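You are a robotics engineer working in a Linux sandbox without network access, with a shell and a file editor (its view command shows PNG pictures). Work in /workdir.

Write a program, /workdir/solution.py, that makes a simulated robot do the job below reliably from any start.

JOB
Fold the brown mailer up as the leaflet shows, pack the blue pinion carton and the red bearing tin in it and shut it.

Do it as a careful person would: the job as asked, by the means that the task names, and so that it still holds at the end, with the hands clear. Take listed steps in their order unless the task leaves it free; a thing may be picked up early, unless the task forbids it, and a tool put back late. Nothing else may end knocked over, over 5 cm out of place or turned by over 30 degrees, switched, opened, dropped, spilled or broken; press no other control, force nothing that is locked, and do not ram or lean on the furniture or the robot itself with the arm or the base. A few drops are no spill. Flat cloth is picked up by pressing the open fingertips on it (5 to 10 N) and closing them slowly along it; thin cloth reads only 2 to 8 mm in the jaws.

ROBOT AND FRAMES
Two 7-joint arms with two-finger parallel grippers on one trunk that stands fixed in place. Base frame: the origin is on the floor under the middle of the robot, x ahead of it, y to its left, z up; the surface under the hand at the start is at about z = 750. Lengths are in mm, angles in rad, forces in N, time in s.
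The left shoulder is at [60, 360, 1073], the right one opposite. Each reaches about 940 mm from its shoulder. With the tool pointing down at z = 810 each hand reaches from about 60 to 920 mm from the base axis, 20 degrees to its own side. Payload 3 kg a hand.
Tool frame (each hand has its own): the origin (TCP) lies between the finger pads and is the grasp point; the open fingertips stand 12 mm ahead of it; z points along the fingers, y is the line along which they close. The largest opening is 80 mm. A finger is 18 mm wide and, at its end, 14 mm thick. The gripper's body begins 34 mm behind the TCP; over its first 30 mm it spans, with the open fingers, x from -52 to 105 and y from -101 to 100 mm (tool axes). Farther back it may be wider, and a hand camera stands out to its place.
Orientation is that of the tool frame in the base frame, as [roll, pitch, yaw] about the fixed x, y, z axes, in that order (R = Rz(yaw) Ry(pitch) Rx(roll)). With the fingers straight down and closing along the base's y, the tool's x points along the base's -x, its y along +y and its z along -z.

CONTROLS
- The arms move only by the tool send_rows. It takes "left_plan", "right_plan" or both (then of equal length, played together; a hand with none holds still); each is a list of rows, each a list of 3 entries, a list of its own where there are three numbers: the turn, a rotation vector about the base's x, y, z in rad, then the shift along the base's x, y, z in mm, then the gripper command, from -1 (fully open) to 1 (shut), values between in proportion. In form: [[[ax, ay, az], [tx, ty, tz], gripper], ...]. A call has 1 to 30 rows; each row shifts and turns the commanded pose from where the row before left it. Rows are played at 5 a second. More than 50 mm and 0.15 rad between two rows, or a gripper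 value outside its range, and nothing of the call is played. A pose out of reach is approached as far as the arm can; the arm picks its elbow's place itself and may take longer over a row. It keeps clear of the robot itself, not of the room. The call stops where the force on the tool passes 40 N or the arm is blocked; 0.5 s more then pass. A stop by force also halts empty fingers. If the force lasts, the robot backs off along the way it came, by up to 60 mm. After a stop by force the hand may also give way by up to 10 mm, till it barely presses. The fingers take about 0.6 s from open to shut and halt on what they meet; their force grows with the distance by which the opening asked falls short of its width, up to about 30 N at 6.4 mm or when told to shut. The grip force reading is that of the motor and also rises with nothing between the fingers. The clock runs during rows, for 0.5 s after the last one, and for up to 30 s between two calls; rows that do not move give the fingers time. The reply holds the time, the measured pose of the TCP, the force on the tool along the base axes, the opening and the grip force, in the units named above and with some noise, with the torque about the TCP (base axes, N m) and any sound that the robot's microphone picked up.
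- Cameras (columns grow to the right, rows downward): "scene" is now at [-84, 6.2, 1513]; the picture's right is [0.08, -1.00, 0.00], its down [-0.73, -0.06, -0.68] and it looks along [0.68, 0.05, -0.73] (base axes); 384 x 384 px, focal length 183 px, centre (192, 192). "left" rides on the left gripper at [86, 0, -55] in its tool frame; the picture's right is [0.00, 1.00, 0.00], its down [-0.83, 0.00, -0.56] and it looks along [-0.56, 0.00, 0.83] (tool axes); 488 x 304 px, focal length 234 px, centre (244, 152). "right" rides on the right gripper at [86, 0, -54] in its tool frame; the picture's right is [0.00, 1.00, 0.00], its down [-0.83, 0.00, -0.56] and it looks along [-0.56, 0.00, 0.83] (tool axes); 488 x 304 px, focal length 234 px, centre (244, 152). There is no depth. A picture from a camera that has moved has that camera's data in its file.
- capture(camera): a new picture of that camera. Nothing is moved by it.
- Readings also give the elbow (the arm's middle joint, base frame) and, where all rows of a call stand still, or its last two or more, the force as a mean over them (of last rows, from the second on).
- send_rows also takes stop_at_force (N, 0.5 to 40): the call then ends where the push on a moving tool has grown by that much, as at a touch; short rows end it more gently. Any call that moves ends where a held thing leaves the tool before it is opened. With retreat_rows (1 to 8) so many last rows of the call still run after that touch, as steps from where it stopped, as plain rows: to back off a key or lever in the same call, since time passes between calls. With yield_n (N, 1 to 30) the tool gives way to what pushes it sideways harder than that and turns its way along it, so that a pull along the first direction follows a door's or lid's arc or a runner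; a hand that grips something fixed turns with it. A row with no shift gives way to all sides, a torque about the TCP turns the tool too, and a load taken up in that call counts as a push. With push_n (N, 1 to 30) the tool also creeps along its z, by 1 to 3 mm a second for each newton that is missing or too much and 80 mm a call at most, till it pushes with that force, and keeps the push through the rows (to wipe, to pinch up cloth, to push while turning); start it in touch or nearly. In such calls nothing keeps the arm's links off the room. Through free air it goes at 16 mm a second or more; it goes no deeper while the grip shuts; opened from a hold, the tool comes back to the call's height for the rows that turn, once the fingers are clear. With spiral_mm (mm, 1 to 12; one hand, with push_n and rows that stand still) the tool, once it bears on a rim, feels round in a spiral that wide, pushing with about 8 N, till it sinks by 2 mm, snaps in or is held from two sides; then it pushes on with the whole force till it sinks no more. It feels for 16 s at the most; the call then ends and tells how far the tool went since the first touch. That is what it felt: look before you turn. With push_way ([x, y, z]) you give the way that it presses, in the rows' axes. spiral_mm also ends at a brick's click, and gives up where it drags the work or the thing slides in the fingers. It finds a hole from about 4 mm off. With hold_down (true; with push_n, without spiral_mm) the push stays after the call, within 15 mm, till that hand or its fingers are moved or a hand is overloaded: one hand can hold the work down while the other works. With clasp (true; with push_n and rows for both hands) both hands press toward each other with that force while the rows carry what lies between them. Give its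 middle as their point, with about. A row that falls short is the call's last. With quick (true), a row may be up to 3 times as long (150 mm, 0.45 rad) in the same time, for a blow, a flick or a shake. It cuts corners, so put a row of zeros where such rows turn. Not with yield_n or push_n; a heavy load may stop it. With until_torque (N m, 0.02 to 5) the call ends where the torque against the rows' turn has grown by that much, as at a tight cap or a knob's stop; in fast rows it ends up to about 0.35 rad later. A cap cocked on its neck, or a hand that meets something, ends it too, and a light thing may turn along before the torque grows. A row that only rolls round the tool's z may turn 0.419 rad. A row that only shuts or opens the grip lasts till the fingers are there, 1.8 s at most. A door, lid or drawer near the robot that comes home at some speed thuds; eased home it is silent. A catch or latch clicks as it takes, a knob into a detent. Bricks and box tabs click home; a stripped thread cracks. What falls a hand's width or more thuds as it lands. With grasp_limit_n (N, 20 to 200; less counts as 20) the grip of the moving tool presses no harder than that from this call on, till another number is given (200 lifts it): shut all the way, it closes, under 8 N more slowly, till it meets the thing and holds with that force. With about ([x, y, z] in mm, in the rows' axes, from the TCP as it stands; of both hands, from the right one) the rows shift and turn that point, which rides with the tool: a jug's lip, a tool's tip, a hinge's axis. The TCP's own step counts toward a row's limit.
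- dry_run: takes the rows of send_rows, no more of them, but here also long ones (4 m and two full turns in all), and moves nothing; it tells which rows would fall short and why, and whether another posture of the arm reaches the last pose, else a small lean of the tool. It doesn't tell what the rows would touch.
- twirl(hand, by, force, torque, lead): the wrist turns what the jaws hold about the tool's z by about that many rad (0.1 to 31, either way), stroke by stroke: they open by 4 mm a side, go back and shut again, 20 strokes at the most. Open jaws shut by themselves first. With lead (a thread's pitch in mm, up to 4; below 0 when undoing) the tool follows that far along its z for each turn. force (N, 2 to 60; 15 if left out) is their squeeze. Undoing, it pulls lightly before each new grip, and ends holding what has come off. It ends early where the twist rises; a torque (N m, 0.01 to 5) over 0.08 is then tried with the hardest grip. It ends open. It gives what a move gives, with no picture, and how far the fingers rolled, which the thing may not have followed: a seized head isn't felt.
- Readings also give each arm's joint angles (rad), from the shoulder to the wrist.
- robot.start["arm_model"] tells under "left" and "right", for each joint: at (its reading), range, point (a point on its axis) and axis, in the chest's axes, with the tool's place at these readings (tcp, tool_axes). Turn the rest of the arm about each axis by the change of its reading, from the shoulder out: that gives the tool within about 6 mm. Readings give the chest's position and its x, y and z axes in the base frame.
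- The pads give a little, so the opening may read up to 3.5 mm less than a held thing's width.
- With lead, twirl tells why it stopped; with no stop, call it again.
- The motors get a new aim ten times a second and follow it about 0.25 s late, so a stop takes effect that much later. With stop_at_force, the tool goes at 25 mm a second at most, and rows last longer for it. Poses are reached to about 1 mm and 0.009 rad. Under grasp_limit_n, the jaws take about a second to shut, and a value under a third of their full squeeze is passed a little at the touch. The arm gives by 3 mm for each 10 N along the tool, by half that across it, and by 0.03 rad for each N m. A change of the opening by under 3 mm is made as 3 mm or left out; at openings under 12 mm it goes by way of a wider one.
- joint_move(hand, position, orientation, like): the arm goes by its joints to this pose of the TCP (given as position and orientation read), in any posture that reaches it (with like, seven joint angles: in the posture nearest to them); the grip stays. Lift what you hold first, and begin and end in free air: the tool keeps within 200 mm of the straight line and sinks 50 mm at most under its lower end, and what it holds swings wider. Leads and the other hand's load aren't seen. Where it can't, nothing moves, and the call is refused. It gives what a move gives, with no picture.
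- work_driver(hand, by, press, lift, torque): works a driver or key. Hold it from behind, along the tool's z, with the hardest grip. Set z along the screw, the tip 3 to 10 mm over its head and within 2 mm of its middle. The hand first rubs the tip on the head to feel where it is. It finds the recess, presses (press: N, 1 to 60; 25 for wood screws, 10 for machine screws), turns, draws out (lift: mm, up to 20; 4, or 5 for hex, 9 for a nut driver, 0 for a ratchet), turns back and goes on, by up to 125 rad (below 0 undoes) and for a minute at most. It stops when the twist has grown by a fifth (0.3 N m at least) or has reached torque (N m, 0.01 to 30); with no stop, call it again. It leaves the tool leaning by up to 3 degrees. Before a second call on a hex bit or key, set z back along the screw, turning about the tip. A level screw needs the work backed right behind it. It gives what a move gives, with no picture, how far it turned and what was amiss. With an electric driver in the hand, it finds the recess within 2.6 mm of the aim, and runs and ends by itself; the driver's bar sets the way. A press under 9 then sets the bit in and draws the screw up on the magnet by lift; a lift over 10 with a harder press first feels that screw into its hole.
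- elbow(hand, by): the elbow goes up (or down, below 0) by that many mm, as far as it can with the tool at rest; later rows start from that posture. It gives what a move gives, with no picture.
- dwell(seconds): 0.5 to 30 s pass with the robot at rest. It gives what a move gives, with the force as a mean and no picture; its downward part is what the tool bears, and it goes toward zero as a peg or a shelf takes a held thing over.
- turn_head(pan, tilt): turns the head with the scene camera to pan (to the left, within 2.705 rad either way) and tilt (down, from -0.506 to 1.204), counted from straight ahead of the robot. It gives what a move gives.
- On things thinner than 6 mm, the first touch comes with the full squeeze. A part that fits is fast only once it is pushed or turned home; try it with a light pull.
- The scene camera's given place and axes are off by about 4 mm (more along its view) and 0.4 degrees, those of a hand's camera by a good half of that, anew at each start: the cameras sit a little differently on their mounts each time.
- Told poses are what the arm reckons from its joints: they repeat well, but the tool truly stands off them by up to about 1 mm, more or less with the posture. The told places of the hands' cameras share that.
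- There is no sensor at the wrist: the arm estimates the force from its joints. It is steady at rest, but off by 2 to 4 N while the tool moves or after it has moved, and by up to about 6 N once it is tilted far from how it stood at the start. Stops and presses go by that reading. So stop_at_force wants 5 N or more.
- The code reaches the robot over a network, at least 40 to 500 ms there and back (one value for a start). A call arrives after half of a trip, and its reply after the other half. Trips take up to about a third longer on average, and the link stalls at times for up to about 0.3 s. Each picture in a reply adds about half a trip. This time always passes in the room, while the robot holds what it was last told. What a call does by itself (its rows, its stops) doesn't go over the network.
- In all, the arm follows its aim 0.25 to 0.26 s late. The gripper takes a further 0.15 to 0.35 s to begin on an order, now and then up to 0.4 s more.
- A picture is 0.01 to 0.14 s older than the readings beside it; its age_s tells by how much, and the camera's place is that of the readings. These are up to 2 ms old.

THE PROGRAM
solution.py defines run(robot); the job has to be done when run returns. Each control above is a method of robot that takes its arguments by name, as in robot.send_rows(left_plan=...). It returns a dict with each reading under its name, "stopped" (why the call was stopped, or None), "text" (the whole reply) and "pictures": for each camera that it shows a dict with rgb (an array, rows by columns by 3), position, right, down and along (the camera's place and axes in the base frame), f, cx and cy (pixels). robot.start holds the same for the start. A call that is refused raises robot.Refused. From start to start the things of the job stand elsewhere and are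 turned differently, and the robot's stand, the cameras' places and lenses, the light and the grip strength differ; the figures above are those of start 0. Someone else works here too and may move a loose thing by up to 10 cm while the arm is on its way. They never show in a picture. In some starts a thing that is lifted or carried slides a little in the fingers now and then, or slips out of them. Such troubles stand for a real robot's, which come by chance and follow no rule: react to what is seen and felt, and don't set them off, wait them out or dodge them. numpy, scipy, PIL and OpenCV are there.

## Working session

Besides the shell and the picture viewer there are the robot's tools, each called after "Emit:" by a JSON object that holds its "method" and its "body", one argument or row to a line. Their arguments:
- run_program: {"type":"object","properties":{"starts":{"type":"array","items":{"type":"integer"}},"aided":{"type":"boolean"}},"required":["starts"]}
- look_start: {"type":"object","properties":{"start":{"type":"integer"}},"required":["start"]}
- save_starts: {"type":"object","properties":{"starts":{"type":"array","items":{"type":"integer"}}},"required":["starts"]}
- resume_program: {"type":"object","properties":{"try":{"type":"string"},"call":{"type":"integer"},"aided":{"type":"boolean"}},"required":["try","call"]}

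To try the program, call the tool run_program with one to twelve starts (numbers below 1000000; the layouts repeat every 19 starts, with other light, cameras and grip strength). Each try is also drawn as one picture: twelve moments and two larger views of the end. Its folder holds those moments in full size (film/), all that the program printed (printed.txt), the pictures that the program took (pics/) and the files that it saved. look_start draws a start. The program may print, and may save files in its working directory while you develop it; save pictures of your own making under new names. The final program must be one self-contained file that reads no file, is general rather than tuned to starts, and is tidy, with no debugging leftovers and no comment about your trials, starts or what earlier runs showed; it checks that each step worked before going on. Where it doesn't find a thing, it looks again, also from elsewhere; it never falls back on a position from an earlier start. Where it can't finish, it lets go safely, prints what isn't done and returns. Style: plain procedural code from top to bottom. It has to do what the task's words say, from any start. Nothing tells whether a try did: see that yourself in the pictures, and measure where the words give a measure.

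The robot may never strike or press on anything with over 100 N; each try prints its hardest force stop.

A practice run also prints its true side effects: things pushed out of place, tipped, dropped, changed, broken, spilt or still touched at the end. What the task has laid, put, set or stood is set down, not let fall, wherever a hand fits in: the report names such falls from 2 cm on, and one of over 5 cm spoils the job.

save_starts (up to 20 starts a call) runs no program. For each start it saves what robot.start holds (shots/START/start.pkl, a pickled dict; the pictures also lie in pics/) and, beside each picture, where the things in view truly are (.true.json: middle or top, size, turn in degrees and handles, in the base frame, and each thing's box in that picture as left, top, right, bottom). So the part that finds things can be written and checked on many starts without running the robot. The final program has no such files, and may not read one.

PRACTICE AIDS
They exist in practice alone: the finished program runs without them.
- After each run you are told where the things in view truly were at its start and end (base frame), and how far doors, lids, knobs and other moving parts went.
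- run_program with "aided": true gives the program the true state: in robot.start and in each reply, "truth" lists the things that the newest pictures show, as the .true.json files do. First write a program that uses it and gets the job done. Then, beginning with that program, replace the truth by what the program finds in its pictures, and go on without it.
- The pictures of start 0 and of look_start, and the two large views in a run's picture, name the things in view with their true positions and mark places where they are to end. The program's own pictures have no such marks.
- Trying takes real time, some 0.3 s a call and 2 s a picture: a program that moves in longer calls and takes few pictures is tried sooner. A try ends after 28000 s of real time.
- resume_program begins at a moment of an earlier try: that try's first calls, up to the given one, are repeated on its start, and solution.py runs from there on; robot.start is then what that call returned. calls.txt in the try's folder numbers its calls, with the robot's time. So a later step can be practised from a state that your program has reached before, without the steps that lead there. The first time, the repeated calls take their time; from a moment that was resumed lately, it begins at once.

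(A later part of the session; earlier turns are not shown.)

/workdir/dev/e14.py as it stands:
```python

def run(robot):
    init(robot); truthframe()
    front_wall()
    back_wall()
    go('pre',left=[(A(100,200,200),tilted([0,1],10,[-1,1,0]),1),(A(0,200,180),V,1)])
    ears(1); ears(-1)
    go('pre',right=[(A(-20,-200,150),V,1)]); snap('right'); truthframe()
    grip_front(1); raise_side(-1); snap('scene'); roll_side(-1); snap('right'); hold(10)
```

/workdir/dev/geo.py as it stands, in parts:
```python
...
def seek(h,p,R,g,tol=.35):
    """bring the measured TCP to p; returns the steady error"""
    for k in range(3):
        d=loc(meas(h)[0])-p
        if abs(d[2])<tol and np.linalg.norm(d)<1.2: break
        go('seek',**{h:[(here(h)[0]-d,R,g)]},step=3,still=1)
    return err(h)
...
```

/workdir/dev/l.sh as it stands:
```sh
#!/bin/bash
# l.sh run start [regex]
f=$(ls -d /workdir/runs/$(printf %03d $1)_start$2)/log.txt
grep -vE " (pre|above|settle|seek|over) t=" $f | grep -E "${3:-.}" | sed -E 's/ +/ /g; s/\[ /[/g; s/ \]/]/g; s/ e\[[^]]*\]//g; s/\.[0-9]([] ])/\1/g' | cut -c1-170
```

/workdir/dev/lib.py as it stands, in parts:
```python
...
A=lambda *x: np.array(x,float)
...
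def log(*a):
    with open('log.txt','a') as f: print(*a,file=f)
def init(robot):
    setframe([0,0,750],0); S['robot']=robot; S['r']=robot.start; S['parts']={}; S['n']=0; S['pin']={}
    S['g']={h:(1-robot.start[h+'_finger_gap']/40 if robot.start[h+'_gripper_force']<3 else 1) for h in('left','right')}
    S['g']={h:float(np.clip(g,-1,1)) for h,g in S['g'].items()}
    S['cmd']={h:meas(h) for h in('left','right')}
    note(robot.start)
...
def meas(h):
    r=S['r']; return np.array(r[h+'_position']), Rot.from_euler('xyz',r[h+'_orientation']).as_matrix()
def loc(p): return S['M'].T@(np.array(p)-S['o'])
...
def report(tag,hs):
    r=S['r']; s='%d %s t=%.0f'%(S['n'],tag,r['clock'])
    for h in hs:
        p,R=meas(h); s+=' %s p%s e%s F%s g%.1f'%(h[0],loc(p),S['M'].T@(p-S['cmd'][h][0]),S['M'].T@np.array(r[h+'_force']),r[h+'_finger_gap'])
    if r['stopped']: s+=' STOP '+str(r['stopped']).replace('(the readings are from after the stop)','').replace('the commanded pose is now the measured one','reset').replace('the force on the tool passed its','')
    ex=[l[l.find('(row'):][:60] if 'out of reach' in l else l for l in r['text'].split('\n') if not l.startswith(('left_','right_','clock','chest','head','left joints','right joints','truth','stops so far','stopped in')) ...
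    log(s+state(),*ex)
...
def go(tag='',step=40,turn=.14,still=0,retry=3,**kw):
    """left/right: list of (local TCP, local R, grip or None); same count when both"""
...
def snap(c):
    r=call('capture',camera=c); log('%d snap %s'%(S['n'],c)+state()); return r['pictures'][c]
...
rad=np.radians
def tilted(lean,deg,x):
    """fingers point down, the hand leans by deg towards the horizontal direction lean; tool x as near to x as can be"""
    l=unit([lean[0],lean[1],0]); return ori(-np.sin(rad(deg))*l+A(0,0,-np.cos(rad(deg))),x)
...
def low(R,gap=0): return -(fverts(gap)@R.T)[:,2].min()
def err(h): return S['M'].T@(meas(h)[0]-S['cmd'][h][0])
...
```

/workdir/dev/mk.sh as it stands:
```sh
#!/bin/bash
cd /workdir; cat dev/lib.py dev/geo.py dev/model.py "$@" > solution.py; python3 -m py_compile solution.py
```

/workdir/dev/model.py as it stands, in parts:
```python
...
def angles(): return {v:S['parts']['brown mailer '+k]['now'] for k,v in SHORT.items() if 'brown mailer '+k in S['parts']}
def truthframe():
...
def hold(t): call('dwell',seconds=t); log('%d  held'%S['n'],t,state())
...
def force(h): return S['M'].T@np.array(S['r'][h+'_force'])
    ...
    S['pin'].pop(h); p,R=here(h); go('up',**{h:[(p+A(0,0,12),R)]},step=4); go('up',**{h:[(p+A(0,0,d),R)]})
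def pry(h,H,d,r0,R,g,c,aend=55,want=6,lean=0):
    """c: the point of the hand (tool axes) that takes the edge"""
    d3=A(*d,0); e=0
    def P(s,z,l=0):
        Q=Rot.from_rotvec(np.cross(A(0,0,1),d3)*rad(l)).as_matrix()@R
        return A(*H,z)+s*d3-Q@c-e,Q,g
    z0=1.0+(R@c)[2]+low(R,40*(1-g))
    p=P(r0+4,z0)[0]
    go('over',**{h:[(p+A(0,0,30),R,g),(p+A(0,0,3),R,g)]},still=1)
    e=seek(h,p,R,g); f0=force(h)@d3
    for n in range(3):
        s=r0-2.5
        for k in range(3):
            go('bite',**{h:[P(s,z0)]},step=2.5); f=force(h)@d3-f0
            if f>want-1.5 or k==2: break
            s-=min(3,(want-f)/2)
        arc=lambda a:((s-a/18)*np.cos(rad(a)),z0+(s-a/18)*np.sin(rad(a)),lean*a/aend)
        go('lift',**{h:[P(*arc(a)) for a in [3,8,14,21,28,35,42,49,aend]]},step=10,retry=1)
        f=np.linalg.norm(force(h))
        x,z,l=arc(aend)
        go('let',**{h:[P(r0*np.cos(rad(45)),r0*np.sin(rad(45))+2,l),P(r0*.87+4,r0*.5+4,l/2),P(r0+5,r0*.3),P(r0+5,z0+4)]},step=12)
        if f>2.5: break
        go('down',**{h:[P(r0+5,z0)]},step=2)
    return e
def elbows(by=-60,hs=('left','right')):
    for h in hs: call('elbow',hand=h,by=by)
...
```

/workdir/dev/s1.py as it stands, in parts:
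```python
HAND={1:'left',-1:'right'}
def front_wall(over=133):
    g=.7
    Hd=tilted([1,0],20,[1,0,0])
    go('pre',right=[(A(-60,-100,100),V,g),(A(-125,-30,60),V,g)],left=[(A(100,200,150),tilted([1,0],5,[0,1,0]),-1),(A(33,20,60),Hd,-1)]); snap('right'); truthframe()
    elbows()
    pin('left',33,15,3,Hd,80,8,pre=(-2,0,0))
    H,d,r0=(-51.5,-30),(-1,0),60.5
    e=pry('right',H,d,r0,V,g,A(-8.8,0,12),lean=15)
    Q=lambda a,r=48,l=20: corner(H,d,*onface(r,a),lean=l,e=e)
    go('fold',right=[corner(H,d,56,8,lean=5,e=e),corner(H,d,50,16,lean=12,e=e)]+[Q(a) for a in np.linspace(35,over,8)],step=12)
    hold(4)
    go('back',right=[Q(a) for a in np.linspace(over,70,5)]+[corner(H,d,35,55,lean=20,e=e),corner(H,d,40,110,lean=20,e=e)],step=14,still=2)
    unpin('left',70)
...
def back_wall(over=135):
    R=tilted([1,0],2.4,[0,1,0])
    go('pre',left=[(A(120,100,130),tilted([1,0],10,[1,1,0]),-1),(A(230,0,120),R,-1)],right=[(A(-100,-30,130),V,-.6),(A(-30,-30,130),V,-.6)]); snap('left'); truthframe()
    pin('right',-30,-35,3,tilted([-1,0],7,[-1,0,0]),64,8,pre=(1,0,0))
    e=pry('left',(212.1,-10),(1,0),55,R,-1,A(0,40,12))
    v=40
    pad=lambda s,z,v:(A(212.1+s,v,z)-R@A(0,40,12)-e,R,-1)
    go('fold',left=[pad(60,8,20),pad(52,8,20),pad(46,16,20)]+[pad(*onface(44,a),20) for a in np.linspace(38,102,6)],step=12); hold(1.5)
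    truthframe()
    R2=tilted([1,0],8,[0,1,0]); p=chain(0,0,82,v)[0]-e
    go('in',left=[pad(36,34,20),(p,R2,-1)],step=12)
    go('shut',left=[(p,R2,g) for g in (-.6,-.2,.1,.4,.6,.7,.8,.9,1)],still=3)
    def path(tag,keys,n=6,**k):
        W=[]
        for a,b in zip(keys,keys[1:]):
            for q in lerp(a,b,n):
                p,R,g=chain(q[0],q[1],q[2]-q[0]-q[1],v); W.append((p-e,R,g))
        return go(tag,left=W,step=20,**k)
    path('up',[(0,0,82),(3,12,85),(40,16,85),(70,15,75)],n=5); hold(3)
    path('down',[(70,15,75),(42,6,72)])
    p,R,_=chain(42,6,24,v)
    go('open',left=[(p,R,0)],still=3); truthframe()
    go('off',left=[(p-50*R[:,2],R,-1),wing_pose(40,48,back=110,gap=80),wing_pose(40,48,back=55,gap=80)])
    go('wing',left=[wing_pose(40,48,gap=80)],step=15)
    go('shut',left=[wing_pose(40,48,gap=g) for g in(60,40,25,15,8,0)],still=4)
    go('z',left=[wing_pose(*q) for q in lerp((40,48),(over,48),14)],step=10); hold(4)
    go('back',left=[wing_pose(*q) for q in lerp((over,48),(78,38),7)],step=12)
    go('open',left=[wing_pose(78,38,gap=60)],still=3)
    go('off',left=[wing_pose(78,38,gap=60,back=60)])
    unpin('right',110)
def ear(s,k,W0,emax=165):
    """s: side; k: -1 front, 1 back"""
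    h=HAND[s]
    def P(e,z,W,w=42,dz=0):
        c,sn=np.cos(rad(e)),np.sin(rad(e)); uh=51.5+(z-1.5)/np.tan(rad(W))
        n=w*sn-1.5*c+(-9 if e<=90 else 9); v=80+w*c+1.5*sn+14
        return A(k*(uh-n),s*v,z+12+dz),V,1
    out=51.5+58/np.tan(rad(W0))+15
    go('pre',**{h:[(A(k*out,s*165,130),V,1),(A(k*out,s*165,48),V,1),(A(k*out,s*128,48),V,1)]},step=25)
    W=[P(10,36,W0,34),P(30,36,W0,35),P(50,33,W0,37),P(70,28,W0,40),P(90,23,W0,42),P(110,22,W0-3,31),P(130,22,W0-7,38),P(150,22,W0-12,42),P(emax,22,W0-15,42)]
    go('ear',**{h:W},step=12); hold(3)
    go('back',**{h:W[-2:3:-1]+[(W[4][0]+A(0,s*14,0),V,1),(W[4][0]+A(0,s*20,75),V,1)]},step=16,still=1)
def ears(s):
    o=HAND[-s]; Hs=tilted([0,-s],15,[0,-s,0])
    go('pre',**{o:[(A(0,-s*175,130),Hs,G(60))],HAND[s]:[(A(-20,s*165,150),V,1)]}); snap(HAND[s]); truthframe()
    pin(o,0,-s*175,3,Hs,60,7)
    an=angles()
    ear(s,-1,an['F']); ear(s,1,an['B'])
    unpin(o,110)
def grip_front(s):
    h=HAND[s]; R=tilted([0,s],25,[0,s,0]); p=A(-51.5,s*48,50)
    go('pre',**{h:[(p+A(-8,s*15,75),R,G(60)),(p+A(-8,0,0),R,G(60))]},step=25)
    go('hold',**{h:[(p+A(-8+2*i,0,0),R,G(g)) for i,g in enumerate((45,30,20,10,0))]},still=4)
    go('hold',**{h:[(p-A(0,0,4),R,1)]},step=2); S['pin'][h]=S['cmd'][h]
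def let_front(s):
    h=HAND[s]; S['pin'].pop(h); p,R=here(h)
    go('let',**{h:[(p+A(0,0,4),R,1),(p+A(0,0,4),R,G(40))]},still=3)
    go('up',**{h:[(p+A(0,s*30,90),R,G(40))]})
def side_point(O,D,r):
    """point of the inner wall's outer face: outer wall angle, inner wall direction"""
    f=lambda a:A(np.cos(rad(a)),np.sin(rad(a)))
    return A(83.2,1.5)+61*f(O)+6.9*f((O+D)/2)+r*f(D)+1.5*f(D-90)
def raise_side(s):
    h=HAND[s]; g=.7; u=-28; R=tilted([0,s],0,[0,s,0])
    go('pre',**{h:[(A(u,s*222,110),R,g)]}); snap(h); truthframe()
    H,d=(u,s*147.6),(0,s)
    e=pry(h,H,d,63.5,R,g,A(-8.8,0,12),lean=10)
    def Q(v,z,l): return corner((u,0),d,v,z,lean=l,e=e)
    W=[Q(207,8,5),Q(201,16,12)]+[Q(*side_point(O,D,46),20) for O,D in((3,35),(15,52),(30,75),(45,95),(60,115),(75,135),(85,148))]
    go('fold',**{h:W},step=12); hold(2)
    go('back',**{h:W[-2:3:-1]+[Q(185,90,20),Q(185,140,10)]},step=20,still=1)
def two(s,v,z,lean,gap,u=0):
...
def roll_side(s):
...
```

```bash
cd /workdir; sed -i "s/ear(s,-1,an\['F'\]); ear(s,1,an\['B'\])/ear(s,-1,max(an.get('F',0),60)); ear(s,1,max(an.get('B',0),50))/" dev/s1.py; dev/mk.sh dev/s1.py dev/e14.py; python3 dev/mock.py 5
```

```text
Traceback (most recent call last):
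  File "/workdir/dev/mock.py", line 38, in <module>
    r=Robot(n); runpy.run_path('/workdir/solution.py')['run'](r)
                ~~~~~~~~~~~~~~~~~~~~~~~~~~~~~~~~~~~~~~~~~~~~~^^^
  File "/workdir/solution.py", line 390, in run
    grip_front(1); raise_side(-1); snap('scene'); roll_side(-1); snap('right'); hold(10)
                                                  ~~~~~~~~~^^^^
  File "/workdir/solution.py", line 377, in roll_side
    go('roll',**{h:[T(86,48,25,52),T(86,45,5,48),T(86,34,0,45)]},step=5,turn=.08,still=1)
    ~~^^^^^^^^^^^^^^^^^^^^^^^^^^^^^^^^^^^^^^^^^^^^^^^^^^^^^^^^^^^^^^^^^^^^^^^^^^^^^^^^^^^
  File "/workdir/solution.py", line 76, in go
    if w<3: raise RuntimeError('hands would meet at '+tag)
            ^^^^^^^^^^^^^^^^^^^^^^^^^^^^^^^^^^^^^^^^^^^^^^
RuntimeError: hands would meet at roll
```

```bash
cd /workdir; sed -i "s/R=tilted(\[0,s\],25,\[0,s,0\]); p=A(-51.5,s\*48,50)/R=tilted([0,s],35,[0,s,0]); p=A(-51.5,s*56,54)/" dev/s1.py; dev/mk.sh dev/s1.py dev/e14.py; python3 dev/mock.py 5
```

```text
5 calls 146 time 303
   CLEAR arms call 140 gap 23  140 roll t=286 r p[  0.  -63.5  46. ] e[0.    CLEAR arms call 141 gap 23  141 roll t=287 r p[ -0. -65.  36.] e[0. 0.
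```

Emit:
{"method": "run_program", "body": {
  "starts": [5],
  "aided": true
}}

```text
start 5: the program ran to its end; ended at 367 s after 150 calls; force stops 16, the hardest at 46 N; side effects: spares mailer front is still touched; spares mailer right front ear is still touched; picture: runs/021_start5/film.png
truly, at the start (base frame, mm): brown mailer middle [434.0, -8.0, 751.0], turned -94.0 degrees; blue pinion carton middle [538.0, 269.0, 759.0], turned 21.0 degrees; brown mailer inside top [438.0, -8.0, 753.0], turned -94.0 degrees; red bearing tin middle [535.0, -203.0, 758.0], turned -56.0 degrees; brown mailer left inner wall middle [447.0, 172.0, 751.0], turned to -0.0 degrees (shut 90.0, open 0.0); brown mailer left wall top middle [444.0, 140.0, 751.0], turned to -0.0 degrees (shut 90.0, open 0.0); brown mailer left back ear middle [521.0, 89.0, 751.0], turned to 0.0 degrees (shut 90.0, open 0.0); brown mailer left outer wall middle [442.0, 106.0, 751.0], turned to -0.0 degrees (shut 90.0, open 0.0); brown mailer left lid wing middle [603.0, 75.0, 751.0], turned to 0.0 degrees (shut 90.0, open 0.0); brown mailer right lid wing middle [589.0, -113.0, 751.0], turned to 0.0 degrees (shut 90.0, open 0.0); parts scale middle [665.0, -500.0, 759.0], turned -90.0 degrees; yellow club t-shirt middle [511.0, 462.0, 802.0], its own corners (two of the hem, then the upper outer ends) [[631.0, 483.0, 805.0], [628.0, 418.0, 800.0], [541.0, 391.0, 801.0], [545.0, 534.0, 803.0]], the middle of its top edge [636.0, 462.0, 799.0], 27% lying open; brown mailer right back ear middle [507.0, -116.0, 751.0], turned to 0.0 degrees (shut 90.0, open 0.0); brown mailer right inner wall middle [421.0, -188.0, 751.0], turned to -0.0 degrees (shut 90.0, open 0.0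); brown mailer left front ear middle [361.0, 100.0, 751.0], turned to -0.0 degrees (shut 90.0, open 0.0); folded yellow club t-shirt middle [531.0, 469.0, 781.0], turned -89.0 degrees
truly, at the end (base frame, mm): brown mailer middle [473.0, -10.0, 751.0], turned -97.0 degrees; blue pinion carton middle [538.0, 269.0, 759.0], turned 21.0 degrees; brown mailer inside top [477.0, -11.0, 753.0], turned -97.0 degrees; red bearing tin middle [545.0, -213.0, 758.0], turned -64.0 degrees; brown mailer right front ear middle [436.0, -87.0, 779.0], turned to 87.1 degrees (shut 90.0, open 0.0); brown mailer left front ear middle [443.0, 96.0, 780.0], turned to 16.1 degrees (shut 90.0, open 0.0); brown mailer right outer wall middle [459.0, -123.0, 752.0], turned to 0.6 degrees (shut 90.0, open 0.0); brown mailer front wall middle [424.0, -4.0, 782.0], turned to 92.8 degrees (shut 90.0, open 0.0); brown mailer right wall top middle [455.0, -157.0, 752.0], turned to 1.4 degrees (shut 90.0, open 0.0); brown mailer left outer wall middle [488.0, 103.0, 752.0], turned to 0.5 degrees (shut 90.0, open 0.0); brown mailer right back ear middle [540.0, -122.0, 752.0], turned to 0.6 degrees (shut 90.0, open 0.0); brown mailer right inner wall middle [451.0, -188.0, 763.0], turned to 19.8 degrees (shut 90.0, open 0.0); brown mailer left wall top middle [492.0, 136.0, 752.0], turned to 0.4 degrees (shut 90.0, open 0.0); brown mailer back wall middle [555.0, -21.0, 751.0], turned to 0.0 degrees (shut 90.0, open 0.0); brown mailer left inner wall middle [496.0, 169.0, 753.0], turned to 0.7 degrees (shut 90.0, open 0.0); brown mailer left back ear middle [566.0, 81.0, 752.0], turned to 0.6 degrees (shut 90.0, open 0.0)
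truly, parts that move: brown mailer left inner wall turns from 90 (shut) to 0 (open) degrees: -0 at the start, -0 to 1.1 on the way, 0.7 at the end; brown mailer left wall top turns from 90 (shut) to 0 (open) degrees: -0 at the start, -0.7 to 1.2 on the way, 0.4 at the end; brown mailer left back ear turns from 90 (shut) to 0 (open) degrees: 0 at the start, 0 to 0.7 on the way, 0.6 at the end; brown mailer left outer wall turns from 90 (shut) to 0 (open) degrees: -0 at the start, -0.1 to 0.5 on the way, 0.5 at the end; brown mailer left lid wing turns from 90 (shut) to 0 (open) degrees: 0 at the start, 0 to 0.7 on the way, 0.7 at the end; brown mailer right lid wing turns from 90 (shut) to 0 (open) degrees: 0 at the start, 0 to 1.2 on the way, 1.1 at the end; brown mailer right back ear turns from 90 (shut) to 0 (open) degrees: 0 at the start, 0 to 1.3 on the way, 0.6 at the end; brown mailer right inner wall turns from 90 (shut) to 0 (open) degrees: -0 at the start, -0 to 43.5 on the way, 19.8 at the end
```

```bash
cd /workdir; dev/l.sh 21 5 | sed -n '3,50p' | sed 's/stopped in//; s/limit at//; s/; reset//' | cut -c1-130
```

```text
frame 433 -7 -4 n=12 res 0.6
7 press t=17 l p[32 14 17] F[-0 3 20] g79 | 0 -0 1 y0 t0
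12 bite t=25 r p[-120 -30 13.] F[-3 -1 -0] g11 | 0 -0 1 y0 t0
13 bite t=26 r p[-120 -31. 13] F[-5 -0 -0] g11 | 0 -0 1 y0 t0
14 lift t=29 r p[-93 -30 54] F[-0 0 -0] g11 F=14 | 2 -1 1 y1 t0
15 let t=31 r p[-126 -30 17] F[-0 -0 -0] g11 F=14 | 2 -1 1 y1 t0
16 down t=33 r p[-126. -30 13] F[-0 -0. -0] g11 F=14 | 2 -1 1 y1 t0
17 bite t=35 r p[-118 -30 13] F[-1 -0 -0] g11 F=14 | 2 -1 1 y1 t0
18 bite t=36 r p[-116 -29 14.] F[-1 -0 -0] g11 F=14 | 2 -1 1 y1 t0
19 bite t=37 r p[-116 -29 14] F[-5. 1 -0] g11 F=15 | 2 -1 1 y1 t0
20 lift t=40 r p[-94 -30. 52] F[-3. 0 -1] g12 F=54 | 2 -1 2 y1 t0
21 let t=42 r p[-126 -30 17] F[0 0 -1] g11 F=24 | 2 -1 1 y1 t0
22 fold t=47 r p[-33 -29 48.] F[-0 1 3] g12 F=128 | 2 -1 1 y1 t0
23 held 4 F=129 | 2 -1 1 y1 t0
24 back t=56 r p[-104 -30. 119] F[-0 -0 -0] g11 F=74 | 2 -1 1 y1 t0
25 up t=57 l p[30 14 21] F[-0 0 1] g80 F=74 | 0 -0 2 y1 t0
26 up t=59 l p[30 14 79] F[-0 -0 0.] g80 F=74 | 0 -0 2 y1 t0
28 snap left F=74 | 0 -0 2 y1 t0
frame 433 -8 -3 n=10 res 0.5
31 press t=70 r p[-30 -34 16.] F[-5 -2 20] g64 F=74 | 0 0 1 y-0 t0
34 bite t=75 l p[227 -9 16] F[6 0 0] g80 F=74 | 0 0 1 y1 t0
35 lift t=78 l p[200 -10 55] F[0 -0 -0] g80 F=74 | 0 1 1 y1 t0
36 let t=80 l p[232. -10 20.] F[-0 0 0] g80 F=74 | 0 1 1 y1 t0
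37 down t=81 l p[232 -10 15] F[-1 0 0] g80 F=74 | 0 1 1 y1 t0
38 bite t=83 l p[227 -9 16] F[6 0 -1.] g80 F=74 | 0 1 1 y1 t0
39 lift t=86 l p[200 -10 56.] F[0 1 -0] g80 F=74 | 0 1 1 y1 t0
40 let t=88 l p[232 -10 19] F[0 -0 -0] g80 F=74 | 0 1 1 y1 t0
41 down t=90 l p[232. -10 15] F[0 -0 0] g80 F=74 | 0 1 1 y1 t0
42 bite t=92 l p[227 -9 16] F[7 -0 -0] g80 F=74 | 0 1 1 y1 t0
43 lift t=94 l p[200 -10. 56.] F[0 -0 0] g80 F=74 tuck=1 | 0 1 1 y1 t0
44 let t=97 l p[232 -10 19] F[0 0 -0] g80 F=74 tuck=1 | 0 1 1 y1 t0
45 down t=98 l p[232 -10. 15] F[-0 -0 -1.] g80 F=74 tuck=1 | 0 1 1 y1 t0
46 fold t=102 l p[164 19 58] F[-1. 0. -0] g80 F=74 tuck=1 | 0 1 1 y1 t0
47 held 1 F=74 tuck=1 | 0 1 1 y1 t0
frame 434 -7 -3 n=10 res 0.5
48 in t=107 l p[215 39 28] F[0 1. 0] g80 F=74 tuck=1 | -0 0 1 y0 t0
49 shut t=111 l p[215 39 28] F[-0 0 -0] g0 F=74 tuck=1 | 1 0 1 y0 t0
50 up t=116 l p[88 40 184] F[-0 0 -0] g0 F=74 | 1 0 1 y0 t0
51 held 3 F=74 | 1 0 1 y0 t0
52 down t=122 l p[171 39 141] F[-2 0 -0] g0 F=74 tuck=1 | 1 0 1 y0 t0
53 open t=124 l p[171 39 142] F[-1 0 -0] g39 F=74 tuck=1 | 1 0 1 y0 t0
frame 434 -7 -3 n=11 res 0.5
54 off t=128 l p[166 133 117] F[-1 -1 1] g80 F=74 | 0 0 1 y0 t0
55 wing t=129 l p[136 102. 84] F[-3 -0 2] g80 F=74 | 0 0 1 y0 t0
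56 shut t=134 l p[136 102 84] F[-2 -0 2.] g0 F=74 | 0 0 1 y0 t0
57 z t=138 l p[46 102 87] F[-1 -0 1] g0 F=74 | 0 0 1 y0 t0
58 held 4 F=74 | 0 0 1 y0 t0
59 back t=145 l p[108 101 96] F[-2 -0 1] g0 F=74 | 0 0 1 y0 t0
```

```bash
cd /workdir; for f in runs/019_start5 runs/019_start13 runs/020_start5 runs/020_start17 runs/021_start5; do echo $f; grep -E " (over|seek|bite|lift|raise|down) t=" $f/log.txt | sed -E 's/ +/ /g; s/\[ /[/g; s/ \]/]/g; s/ t=[0-9]+//; s/ g[0-9.]+//; s/\|.*//; s/STOP.*reset/STOP/; s/ [lr][fb]e=-?[0-9]+//g' | grep -v "p\[1[5-7][0-9]" | cut -c1-100 | head -22; done
```

```text
runs/019_start5
20 over r p[-124.7 -23.8 16.4] e[0.1 1.2 0.9] F[0.2 -0.9 -0.7] 
21 seek r p[-124.9 -25.4 12.9] e[-0. 0.8 0.8] F[0.8 -0.6 -0.5] 
22 bite r p[-120.1 -25. 12.4] e[-2.8 0.8 0.2] F[-6.1 -3.5 0.3] 
23 lift r p[-114.5 -25.1 36.3] e[-3. 0.7 -0.9] F[0.5 -0.6 -1.1] STOP 
25 bite r p[-118.6 -25.9 12.7] e[-0.9 -0.1 0.5] F[-3.2 0.5 -0.7] 
26 bite r p[-117.1 -25.6 12.5] e[-0.7 0.2 0.3] F[-3.3 0.3 -0.9] 
27 bite r p[-115.5 -25.2 12.7] e[-0.4 0.6 0.5] F[-3. 0.6 -0.8] 
28 raise r p[-80.9 -25.7 60.8] e[-0.5 0.1 0.5] F[0.7 0.3 -1.] F=2 
38 over l p[231.4 41.3 16.8] e[-0.2 -0.7 -1.] F[-0.8 1.4 0.4] F=2 
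39 seek l p[231.5 42.5 15.1] e[-0.4 -0.2 -1.1] F[-0.3 1. 0.5] F=2 
40 bite l p[227.5 42.9 17.1] e[2.9 0.7 0.7] F[7. 1. 1.] F=2 
41 lift l p[219.5 41.8 38.2] e[0.2 -0.4 -0.7] F[-0.4 1.9 -1.1] F=2 Lid=1 
43 bite l p[227.4 42.6 17.1] e[2.3 0.4 0.7] F[6.9 0.7 -0.3] F=2 Lid=1 
44 raise l p[193. 42.3 58.] e[0.3 0.1 -0.8] F[0.3 0.7 -0.3] F=2 tuck=8 
50 down l p[211.8 42.2 64.9] e[0.1 0. -1.] F[-0.7 -0. 0.4] F=2 tuck=8 
60 over l p[29.4 42.1 135.5] e[1.1 -0.1 -1.1] F[-0.7 -0. -0.3] F=2 rT=1 
runs/019_start13
25 over r p[-124.8 -25.3 15.8] e[0. -0.3 0.3] F[-0.5 1.7 -0.9] 
26 seek r p[-124.9 -25.4 12.5] e[-0.1 -0.8 -0.2] F[-0.8 1.4 -0.5] 
27 seek r p[-125.2 -25. 13.7] e[-0.4 -0.8 0.5] F[-1. 1.7 -1.] 
28 seek r p[-124.6 -25.1 12.8] e[-0.2 -0.9 0.3] F[-1.3 1.8 -1.] 
29 bite r p[-120.2 -24.8 13.] e[-3.1 -0.7 0.3] F[-9.2 0.6 -0.4] 
30 lift r p[-111.3 -24.8 38.2] e[0.1 -0.7 0.5] F[-0.3 1.4 0.2] F=4 
32 bite r p[-119.1 -24.9 13.2] e[-1.5 -0.8 0.5] F[-4.7 -0.6 -0.1] F=4 
33 raise r p[-83.7 -24.3 62.7] e[-1.9 -0.2 1.9] F[-5.4 1.5 3.1] F=67 
43 over l p[231.2 41.9 17.4] e[-0.4 -0.1 -0.4] F[-2.8 -0.9 0.3] F=83 
44 seek l p[231.7 41.7 15.6] e[-0.3 -0.3 -0.] F[-2.2 -0.6 0.5] F=83 
45 bite l p[227.4 44. 16.7] e[3. 1.7 1.4] F[8.1 0. 2.] F=83 
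46 lift l p[224.9 45.1 40.2] e[5.6 2.8 2.4] F[13.3 0.9 1.] F=83 B=2 Lid=6 tuck=4 
48 bite l p[227.2 42.7 16.2] e[2.2 0.4 0.9] F[7.6 -2.8 0.5] F=83 tuck=1 
49 raise l p[194.4 43.4 60.] e[1.8 1.1 2.3] F[3.9 -0.4 4.] F=83 tuck=65 
55 down l p[211.3 43.2 67.] e[-0.3 0.9 2.2] F[-1.8 -0. 1.5] F=80 B=12 tuck=72 
65 over l p[29.6 44.9 139.] e[1.3 2.5 3.5] F[0.6 4.1 3.7] B=6 rT=-1 rI=1 Lid=88 tuck=-18 
runs/020_start5
8 over r p[-125.4 -24.3 15.2] e[-0.6 0.7 -0.1] F[0.5 0.4 -1.5] 
9 seek r p[-124.3 -25.2 13.4] e[-0.1 0.5 0.5] F[0.5 0.3 -1.8] 
10 seek r p[-124.6 -25. 12.6] e[0.1 0.5 0.3] F[0.5 0.3 -1.5] 
11 bite r p[-120.5 -25. 13.2] e[-2.6 0.5 0.7] F[-5.8 -0.8 -1.] 
12 lift r p[-126.2 -25.3 13.] e[-0.3 0.2 0.2] F[0.6 0.1 -0.3] 
13 bite r p[-119.7 -24.5 13.1] e[-1.8 1. 0.6] F[-4.3 -1.5 1.8] 
14 raise r p[-87.4 -24.3 66.] e[-5.3 1.3 5.2] F[-13.3 -3.8 17.2] F=59 
25 over l p[231. -10.3 18.] e[-0.7 -0.3 0.4] F[-1.7 0.8 0.] F=28 
26 seek l p[231.6 -9.9 15.] e[-0.7 -0.2 0.4] F[-1.2 0.6 -1.] F=28 
27 bite l p[227.3 -9.5 16.5] e[1.9 0.3 1.8] F[6.5 -0.3 -0.6] F=28 
28 lift l p[233.5 -9.9 15.] e[0.1 -0.1 0.] F[0.6 0.8 -0.7] F=28 tuck=1 
29 bite l p[227.3 -9.8 15.7] e[2. -0. 1.] F[4.8 -0.5 -0.4] F=27 tuck=1 
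30 raise l p[188.9 -9.4 61.1] e[1.9 0.4 1.7] F[3.4 0. 1.] F=27 tuck=72 
runs/020_start17
8 over r p[-125.6 -24.4 15.7] e[-0.8 0.6 0.4] F[0.6 -1. 0.] 
9 seek r p[-125.2 -25.2 13.1] e[-1.2 0.4 0.7] F[-0.3 0.1 0.1] 
10 bite r p[-124.2 -25. 12.6] e[-7.7 0.4 0.5] F[0.6 -1. 1.] STOP 
12 bite r p[-121.1 -25.4 12.5] e[-4.5 0. 0.4] F[-8.8 -3. 4.4] 
13 lift r p[-124.7 -25.9 12.6] e[-0.2 -0.5 0.2] F[0. 0.2 0.3] F=3 
14 bite r p[-119.3 -25.4 12.4] e[-2.7 -0. 0.3] F[-5.4 0. 2.9] F=3 
15 raise r p[-89.3 -25. 60.3] e[-8.5 0.4 -0.1] F[-8. -0.6 7.6] F=61 
27 over l p[231.2 -10.4 16.9] e[-0.5 -0.4 -0.7] F[0.1 -0.8 0.2] F=81 
28 seek l p[232. -10. 15.3] e[-0.1 -0.4 -0.4] F[-0.4 -1.8 0.6] F=81 
29 bite l p[227.7 -9. 16.2] e[3. 0.7 0.7] F[7.5 -2.4 -1.6] F=81 
30 lift l p[232.6 -10. 15.3] e[-0.1 -0.4 -0.5] F[0.4 -0.4 0.5] F=81 tuck=1 
31 bite l p[226.7 -9.5 15.5] e[2. 0.1 0.] F[7.6 -1.3 -1.8] F=81 tuck=1 
32 raise l p[187.6 -9. 61.3] e[1.2 0.6 1.1] F[4. -1.6 1.1] F=81 tuck=72 
runs/021_start5
8 over r p[-125.1 -28.6 16.3] e[-0.3 1.4 0.3] F[0.6 -0.2 -1.6] 
9 seek r p[-125.3 -30.5 13.7] e[-0.9 0.9 1.] F[0.3 -0.1 -1.7] 
10 seek r p[-124.1 -30.6 12.6] e[-0.2 0.3 0.6] F[0.3 0.1 -0.8] 
11 seek r p[-124.5 -29.2 12.7] e[0.1 1.2 0.3] F[0.6 -0.2 -0.9] 
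12 bite r p[-120.9 -30.3 13.] e[-2.5 0.8 0.3] F[-3.6 -1.7 -0.2] 
13 bite r p[-120.4 -31. 13.1] e[-2.8 0.2 0.4] F[-5.4 -0.5 -0.3] 
14 lift r p[-93.9 -30.2 54.9] e[0.4 0.9 0.6] F[-0.7 0.3 -0.8] F=14 
16 down r p[-126. -30.5 13.3] e[-0.1 0.7 0.6] F[-0.3 -0. -0.5] F=14 
17 bite r p[-118.2 -30.3 13.9] e[0.2 0.9 1.2] F[-1.1 -0.3 -0.5] F=14 
18 bite r p[-116.8 -29.6 14.] e[-0.5 1.5 1.3] F[-1.7 -0.2 -0.3] F=14 
19 bite r p[-116.6 -29.6 14.3] e[-2.1 1.5 1.6] F[-5. 1.5 -0.1] F=15 
20 lift r p[-94.5 -30. 52.9] e[-2. 1.2 1.2] F[-3. 0.9 -1.6] F=54 
32 over l p[231.2 -10.7 18.2] e[-0.4 -0.7 -0.1] F[-0.9 1. 0.7] F=74 
33 seek l p[231.8 -9.6 15.6] e[-0.3 -0.3 0.3] F[-0.8 0.7 0.3] F=74 
34 bite l p[227.4 -9.7 16.4] e[1.9 0. 1.4] F[6.2 0.5 0.1] F=74 
35 lift l p[200.6 -10.2 55.8] e[-0.6 -0.5 0.3] F[0.5 -0.2 -0.6] F=74 
37 down l p[232.1 -10.2 15.7] e[-0.8 -0.5 0.7] F[-1.4 0.1 0.5] F=74 
38 bite l p[227.6 -9.3 16.7] e[2.2 0.5 1.7] F[6.2 0.8 -1.] F=74 
39 lift l p[200.9 -10.6 56.] e[-0.4 -0.9 0.5] F[0.4 1.4 -0.1] F=74 
41 down l p[232. -10.7 15.5] e[-0.9 -1. 0.5] F[0.4 -0.8 0.1] F=74 
42 bite l p[227.7 -9.6 16.8] e[2.2 0.2 1.8] F[7.5 -0.4 -0.8] F=74 
43 lift l p[200.7 -10. 56.] e[-0.6 -0.3 0.5] F[0.6 -0.2 0.2] F=74 tuck=1 
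```

```bash
cd /workdir; dev/l.sh 21 5 | sed -n '55,200p' | sed 's/stopped in//; s/limit at//; s/; reset//' | grep -vE "repin|snap| up " | cut -c1-140 | head -75
```

```text
frame 434 -7 -3 n=10 res 0.7
69 press t=168 r p[-0 -175. 16] F[-4 0 21] g59 F=74 | -1 -0 2 y0 t0
71 ear t=174 l p[-32 113 44] F[-1 0 0] g0 STOP  row 9 (right hand):  40 N  F=92 lfe=26 lT=1 | 11 -11 2 y-3 t0
73 ear t=178 l p[-22. 92 35] F[-0 -0 -0] g0 STOP  row 6 (right hand):  40 N  F=84 lfe=17 rbe=1 lT=1 lI=1 rT=-1 rI=1 | 33 -26 2 y-8 t0
75 ear t=182 l p[-26 70. 36] F[-1. -0 -1] g0 STOP  row 6 (right hand):  40 N  F=87 lfe=16 rbe=1 lT=1 lI=1 | 32 -39 1 y-6 t0
77 ear t=186 l p[-40 65 36] F[-1 28 10] g0 F=81 lfe=16 rbe=1 lT=1 lI=1 rI=1 | 28 -41 2 y-3 t0
78 held 3 F=81 lfe=16 rbe=1 lT=1 lI=1 rI=1 | 27 -41 2 y-3 t0
79 back t=193 l p[-24 117 110.] F[-0 0 -0] g0 F=74 lfe=16 rbe=1 lT=1 lI=1 rI=1 rw=1 | 30 -39 2 y-4 t0
81 ear t=201 l p[59 56. 33] F[-0 -0. -0] g0 F=74 lfe=16 rbe=1 lT=1 lI=1 rI=1 | 30 -39 2 y-4 t0
82 held 3 F=74 lfe=16 rbe=1 lT=1 lI=1 rI=1 | 30 -39 2 y-4 t0
83 back t=209 l p[36 117 109] F[-0 0 0] g0 F=74 lfe=16 rbe=1 lT=1 lI=1 rI=1 | 30 -39 2 y-4 t0
frame 461 -45 -6 n=13 res 0.6
90 press t=224 l p[0. 175 16] F[-4 1 16] g59 F=74 lfe=16 rbe=1 rI=1 | -0 -0 2 y-0 t0
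92 ear t=229 r p[-28. -105 42.] F[-0 -1 0] g0 STOP  row 10 (left hand):  40 N  F=91 lfe=16 rfe=28 rbe=1 lT=-1 lI=1 rT=1 rI=1 | 15 20 1 y3 t0
94 ear t=233 r p[-19 -78 37] F[1 -1 0] g0 STOP  row 7 (left hand):  40 N  F=87 lfe=16 rfe=69 lbe=1 rbe=1 lI=1 rT=1 rI=1 | 21 36 1 y3 t0
96 ear t=237 r p[-42 -54 33] F[0 -2 -0] g0 F=69 lfe=16 rfe=125 lbe=1 rbe=1 lT=1 lI=1 rT=1 rI=1 | 9 39 2 y-2 t0
97 held 3 F=69 lfe=16 rfe=126 lbe=1 rbe=1 lT=1 lI=1 rT=1 rI=1 | 9 39 2 y-2 t0
98 back t=245 r p[-24 -116 110.] F[0 -0 -0] g0 F=69 lfe=16 rfe=72 lbe=1 rbe=1 lT=1 lI=1 rT=1 rI=1 | 9 38 2 y-2 t0
100 ear t=253 r p[58 -54 34] F[0 -0 -0] g0 lfe=16 rfe=72 lbe=1 rbe=1 lT=1 lI=1 rT=1 rI=1 rw=1 | 9 38 2 y-2 t0
101 held 3 lfe=16 rfe=72 lbe=1 rbe=1 lT=1 lI=1 rT=1 rI=1 rw=1 | 9 38 2 y-2 t0
102 back t=260 r p[35 -115 109] F[0 -0 -1] g0 F=69 lfe=16 rfe=72 lbe=1 rbe=1 lT=1 lI=1 rT=1 rI=1 | 9 38 2 y-2 t0
frame 472 -10 -8 n=12 res 0.6
108 hold t=271 l p[-51 56 55] F[-2 -2 6] g2 F=90 lfe=16 rfe=72 lbe=1 rbe=1 lI=1 rT=1 rI=1 | -0 -0 2 y-0 t0
109 hold t=273 l p[-51 56 55] F[-4 -1 15] g2 F=90 lfe=16 rfe=72 lbe=1 rbe=1 lI=1 rT=1 rI=1 | -0 -0 2 y-0 t0
frame 472 -10 -9 n=13 res 0.7
115 bite t=283 r p[-28 -218 12] F[-0 -6 0] g11 F=90 lfe=16 rfe=72 lbe=1 rbe=1 lI=1 | 1 -0 2 y-0 t0
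116 lift t=286 r p[-28 -192 59] F[-0 -3 0] g11 F=90 lfe=16 rfe=72 lbe=1 rbe=1 lI=1 rT=14 rI=44 | 1 1 1 y-0 t0
117 let t=288 r p[-28 -224 17] F[1 -1 -0] g11 F=90 lfe=16 rfe=72 lbe=1 rbe=1 lI=1 rT=2 rI=18 | 1 1 2 y-0 t0
118 fold t=294 r p[-28 -58 102] F[-0 -0 0] g11 F=90 lfe=16 rfe=72 lbe=1 rbe=1 lI=1 rT=1 rI=20 | 2 1 2 y-0 t0
119 held 2 F=90 lfe=16 rfe=72 lbe=1 rbe=1 lI=1 rT=1 rI=20 | 2 1 2 y-0 t0
120 back t=300 r p[-28 -195 150] F[0 -0 0] g11 F=90 lfe=16 rfe=72 lbe=1 rbe=1 lI=1 rT=1 rI=20 | 2 0 2 y-0 t0
123 roll t=309 r p[-0 -75. 78] F[0 -0 1] g55 F=90 lfe=16 rfe=80 lbe=1 rbe=1 lI=1 rT=1 rI=20 | 1 -0 2 y-0 t0
124 roll t=313 r p[2 -61 56] F[1 -3 27] g45 F=93 lfe=16 rfe=82 lbe=1 rbe=1 lI=1 rT=1 rI=20 | 1 1 1 y-0 t0
125 roll t=315 r p[3 -61 56] F[1 -0 3] g42 STOP  row 3 (right hand):  43 N  F=91 lfe=16 rfe=76 lbe=1 rbe=1 lI=1 rT=1 rI=20 | 2 1 2 y-0 t0
127 roll t=319 r p[3 -60 52] F[-0 1 3] g42 STOP  row 6 (right hand):  42 N  F=92 lfe=16 rfe=81 lbe=1 rbe=1 lI=1 rT=1 rI=20 | 2 0 2 y1 t0
129 roll t=322 r p[3 -59. 52] F[-0 0 6] g42 STOP  row 5 (right hand):  42 N  F=92 lfe=16 rfe=83 lbe=1 rbe=1 lI=1 rT=1 rI=20 | 2 0 1 y1 t0
131 roll t=326 r p[4 -59 52] F[-1 1 6.] g42 STOP  row 5 (right hand):  43 N  F=92 lfe=16 rfe=83 lbe=1 rbe=1 lI=1 rT=1 rI=20 | 2 0 2 y1 t0
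133 pinch t=329 r p[5. -61 51] F[-1 1 6] g36 STOP  row 3 (right hand):  40 N  F=92 lfe=16 rfe=83 lbe=1 rbe=1 lI=1 rT=1 rI=20 | 2 0 2 y1 t0
135 pinch t=332 r p[5 -65. 51] F[-1 0 6] g26 STOP  row 4 (right hand):  40 N  F=92 lfe=16 rfe=85 lbe=1 rbe=1 lI=1 rT=1 rI=20 | 2 1 2 y1 t0
137 pinch t=336 r p[5 -69 51] F[-1 -1 -1] g18 STOP  row 5 (right hand):  43 N  F=92 lfe=16 rfe=84 lbe=1 rbe=1 lI=1 rT=1 rI=20 | 2 0 2 y2 t0
139 pinch t=339 r p[6 -67 51.] F[-0 1 6] g17 STOP  row 5 (right hand):  40 N  F=92 lfe=16 rfe=87 lbe=1 rbe=1 lI=1 rT=1 rI=20 | 2 1 2 y2 t0
141 pinch t=343 r p[5 -74 50] F[7 6 37] g10 F=93 lfe=16 rfe=83 lbe=1 rbe=1 lI=1 rT=1 rI=20 | 1 1 1 y2 t0
142 pinch t=344 r p[5 -78 50] F[-2 2 6] g0 STOP  row 2 (right hand):  46 N  F=92 lfe=16 rfe=85 lbe=1 rbe=1 lI=1 rT=1 rI=20 | 2 1 2 y2 t0
144 pinch t=348 r p[5 -76 50] F[-2 1 8.] g9 STOP  row 5 (right hand):  41 N  F=92 lfe=16 rfe=81 lbe=1 rbe=1 lI=1 rT=1 rI=20 | 2 1 2 y2 t0
146 pinch t=351 r p[6. -76 50] F[-1 0 7] g0 STOP  row 5 (right hand):  41 N  F=92 lfe=16 rfe=88 lbe=1 rbe=1 lI=1 rO=1 rT=1 rI=20 | 2 1 2 y2 
148 pinch t=355 r p[6. -76 50.] F[7 1 38] g0 F=93 lfe=16 rfe=87 lbe=1 rbe=1 lI=1 rO=1 rT=1 rI=20 | 2 1 1 y2 t0
150 held 10 F=93 lfe=16 rfe=87 lbe=1 rbe=1 lI=1 rO=1 rT=1 rI=20 | 1 1 1 y2 t0
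```

```bash
cd /workdir; python3 - <<'E'
s=open('dev/model.py').read()
a=s.index("def pry("); b=s.index("def elbows")
s=s[:a]+'''def pry(h,H,d,r0,R,g,c,ok,aend=55,want=6,lean=0):
    """c: the point of the hand (tool axes) that takes the edge"""
    d3=A(*d,0); e=np.zeros(3)
    def P(s,z,l=0):
        Q=Rot.from_rotvec(np.cross(A(0,0,1),d3)*rad(l)).as_matrix()@R
        return A(*H,z)+s*d3-Q@c-e,Q,g
    z0=(R@c)[2]+low(R,40*(1-g))
    go('over',**{h:[P(r0+5,z0+30),P(r0+5,z0+3.5)]},still=1)
    e=err(h); f0=force(h)@d3
    go('touch',**{h:[P(r0+5,z0-1.5)]},step=1,retry=0)
    dz=loc(meas(h)[0])[2]-P(r0+5,z0)[0][2]-e[2]; log('   table at %.2f'%dz); z0+=np.clip(dz,-1.2,1.2)
    for n in range(4):
        go('ready',**{h:[P(r0+5,z0+1.1)]},step=2)
        e=seek(h,P(r0+5,z0+1.1)[0]+e,R,g)
        s=r0-2.5
        for k in range(3):
            go('bite',**{h:[P(r0+.5,z0+1.1),P(s,z0+.5)] if k==0 else [P(s,z0+.5)]},step=2.5); f=force(h)@d3-f0
            if f>want-1.5 or k==2: break
            s-=min(3,(want-f)/2)
        arc=lambda a:((s-a/16)*np.cos(rad(a)),z0+(s-a/16)*np.sin(rad(a)),lean*a/aend)
        go('down',**{h:[P(s,z0-2.5)]},step=1,retry=0)
        go('lift',**{h:[P(*arc(a)) for a in [0,2,6,11,17,24,31,39,47,aend]]},step=10,retry=1)
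        x,z,l=arc(aend)
        go('let',**{h:[P(r0*np.cos(rad(45)),r0*np.sin(rad(45))+2,l),P(r0*.87+4,r0*.5+4,l/2),P(r0+5,r0*.3),P(r0+5,z0+5)]},step=12)
        if ok(): break
    return e
'''+s[b:]
open('dev/model.py','w').write(s)
s=open('dev/s1.py').read()
s=s.replace("A(-8.8,0,12),lean=15)","A(-8.8,0,12),lambda:angles().get('F',30)>18,lean=15)").replace("R,-1,A(0,40,12))","R,-1,A(0,40,12),lambda:angles().get('tuck',30)>18)")
s=s.replace("A(-8.8,0,12),lean=10)","A(-8.8,0,12),lambda:angles().get(h[0]+'I',30)+angles().get(h[0]+'T',0)>16,lean=10,aend=62)")
s=s.replace("W=[Q(207,8,5),Q(201,16,12)]+[Q(*side_point(O,D,46),20) for O,D in((3,35),(15,52),(30,75),(45,95),(60,115),(75,135),(85,148))]","W=[Q(209,6,5),Q(203,13,12),Q(192,21,18),Q(170,27,20),Q(145,31,20),Q(125,38,20),Q(105,46,20),Q(88,48,20)]")
s=s.replace("W[-2:3:-1]+[Q(185,90,20),Q(185,140,10)]","[Q(110,46,20),Q(170,60,20),Q(185,140,10)]")
a=s.index("def ear("); b=s.index("def grip_front")
s=s[:a]+'''def ear(s,k,W0,emax=165):
    """s: side; k: -1 front, 1 back"""
    h=HAND[s]; R=tilted([0,s],15 if k<0 else 0,[-1,0,0])
    def P(e,z,W,w=42):
        c,sn=np.cos(rad(e)),np.sin(rad(e)); uh=51.5+(z-1.5)/np.tan(rad(W))
        n=w*sn-1.5*c+(-9 if e<=90 else 9); v=80+w*c+1.5*sn+14
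        return A(k*(uh-n),s*v,z)-12*R[:,2],R,1
    out=51.5+58/np.tan(rad(W0))+15
    go('pre',**{h:[(A(k*out,s*165,130),R,1),(A(k*out,s*165,48),R,1),(A(k*out,s*130,48),R,1)]},step=25)
    if k>0: W=[P(10,36,W0,34),P(30,36,W0+5,35),P(50,33,W0+8,37),P(70,28,W0+8,40),P(90,23,W0+5,42),P(110,22,W0,31),P(130,22,W0-5,38),P(150,22,W0-10,42),P(emax,22,W0-15,42)]
    else: W=[P(e,34,W0,w) for e,w in((10,34),(30,35),(50,37),(70,40),(90,42),(110,31),(130,38),(150,41),(emax,41))]
    go('ear',**{h:W[:5]},step=12)
    go('ear',**{h:W[5:]},step=12); hold(3)
    go('back',**{h:W[-2:3:-1]+[(W[4][0]+A(0,s*14,0),R,1),(W[4][0]+A(0,s*20,75),R,1)]},step=16,still=1)
def ears(s):
    h=HAND[s]
    go('pre',**{h:[(A(-20,s*165,150),V,1)]}); snap(h); truthframe()
    grip_front(-s); truthframe()
    ear(s,-1,87); ear(s,1,max(angles().get('B',0),50))
'''+s[b:]
s=s.replace("R=tilted([0,s],35,[0,s,0]); p=A(-51.5,s*56,54)","R=Rot.from_rotvec([0,-rad(3),0]).as_matrix()@tilted([0,s],35,[0,s,0]); p=A(-54.2,s*55,54)")
open('dev/s1.py','w').write(s)
E
cat > dev/e14.py <<'E'

def run(robot):
    init(robot); truthframe()
    front_wall()
    back_wall()
    go('pre',left=[(A(100,200,200),tilted([0,1],10,[0,1,0]),1),(A(0,200,180),tilted([0,1],10,[0,1,0]),1)])
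    ears(-1); let_front(1); go('pre',left=[(A(-40,200,160),V,1)]); ears(1)
    raise_side(1); snap('scene'); roll_side(1); snap('left'); hold(10)
E
dev/mk.sh dev/s1.py dev/e14.py; python3 dev/mock.py 5
```

```text
5 calls 132 time 278
   CLEAR arms call 60 gap 114 right joint  60 pre t=120 r p[ -69.5 -130.    48. ] e[0    CLEAR arms call 61 gap 110 right joint  61 ear t=123 r p[-20.2 -98.6  45.6] e[0. 0    CLEAR arms call 62 gap 71
 right joint 1 62 ear t=125 r p[-32.1 -57.9  45.6] e[0. 0    CLEARANCE ear 10.045973479179493 67 ear t=139 r p[ 59.5 -53.8  34. ] e[0. 0    CLEARANCE back 11.52956370131718 69 back t=145 r p[  33.6 -1
15.5  110. ] e[    CLEARANCE ear 10.045973479179521 85 ear t=182 l p[59.5 53.8 34. ] e[0. 0. 0
```

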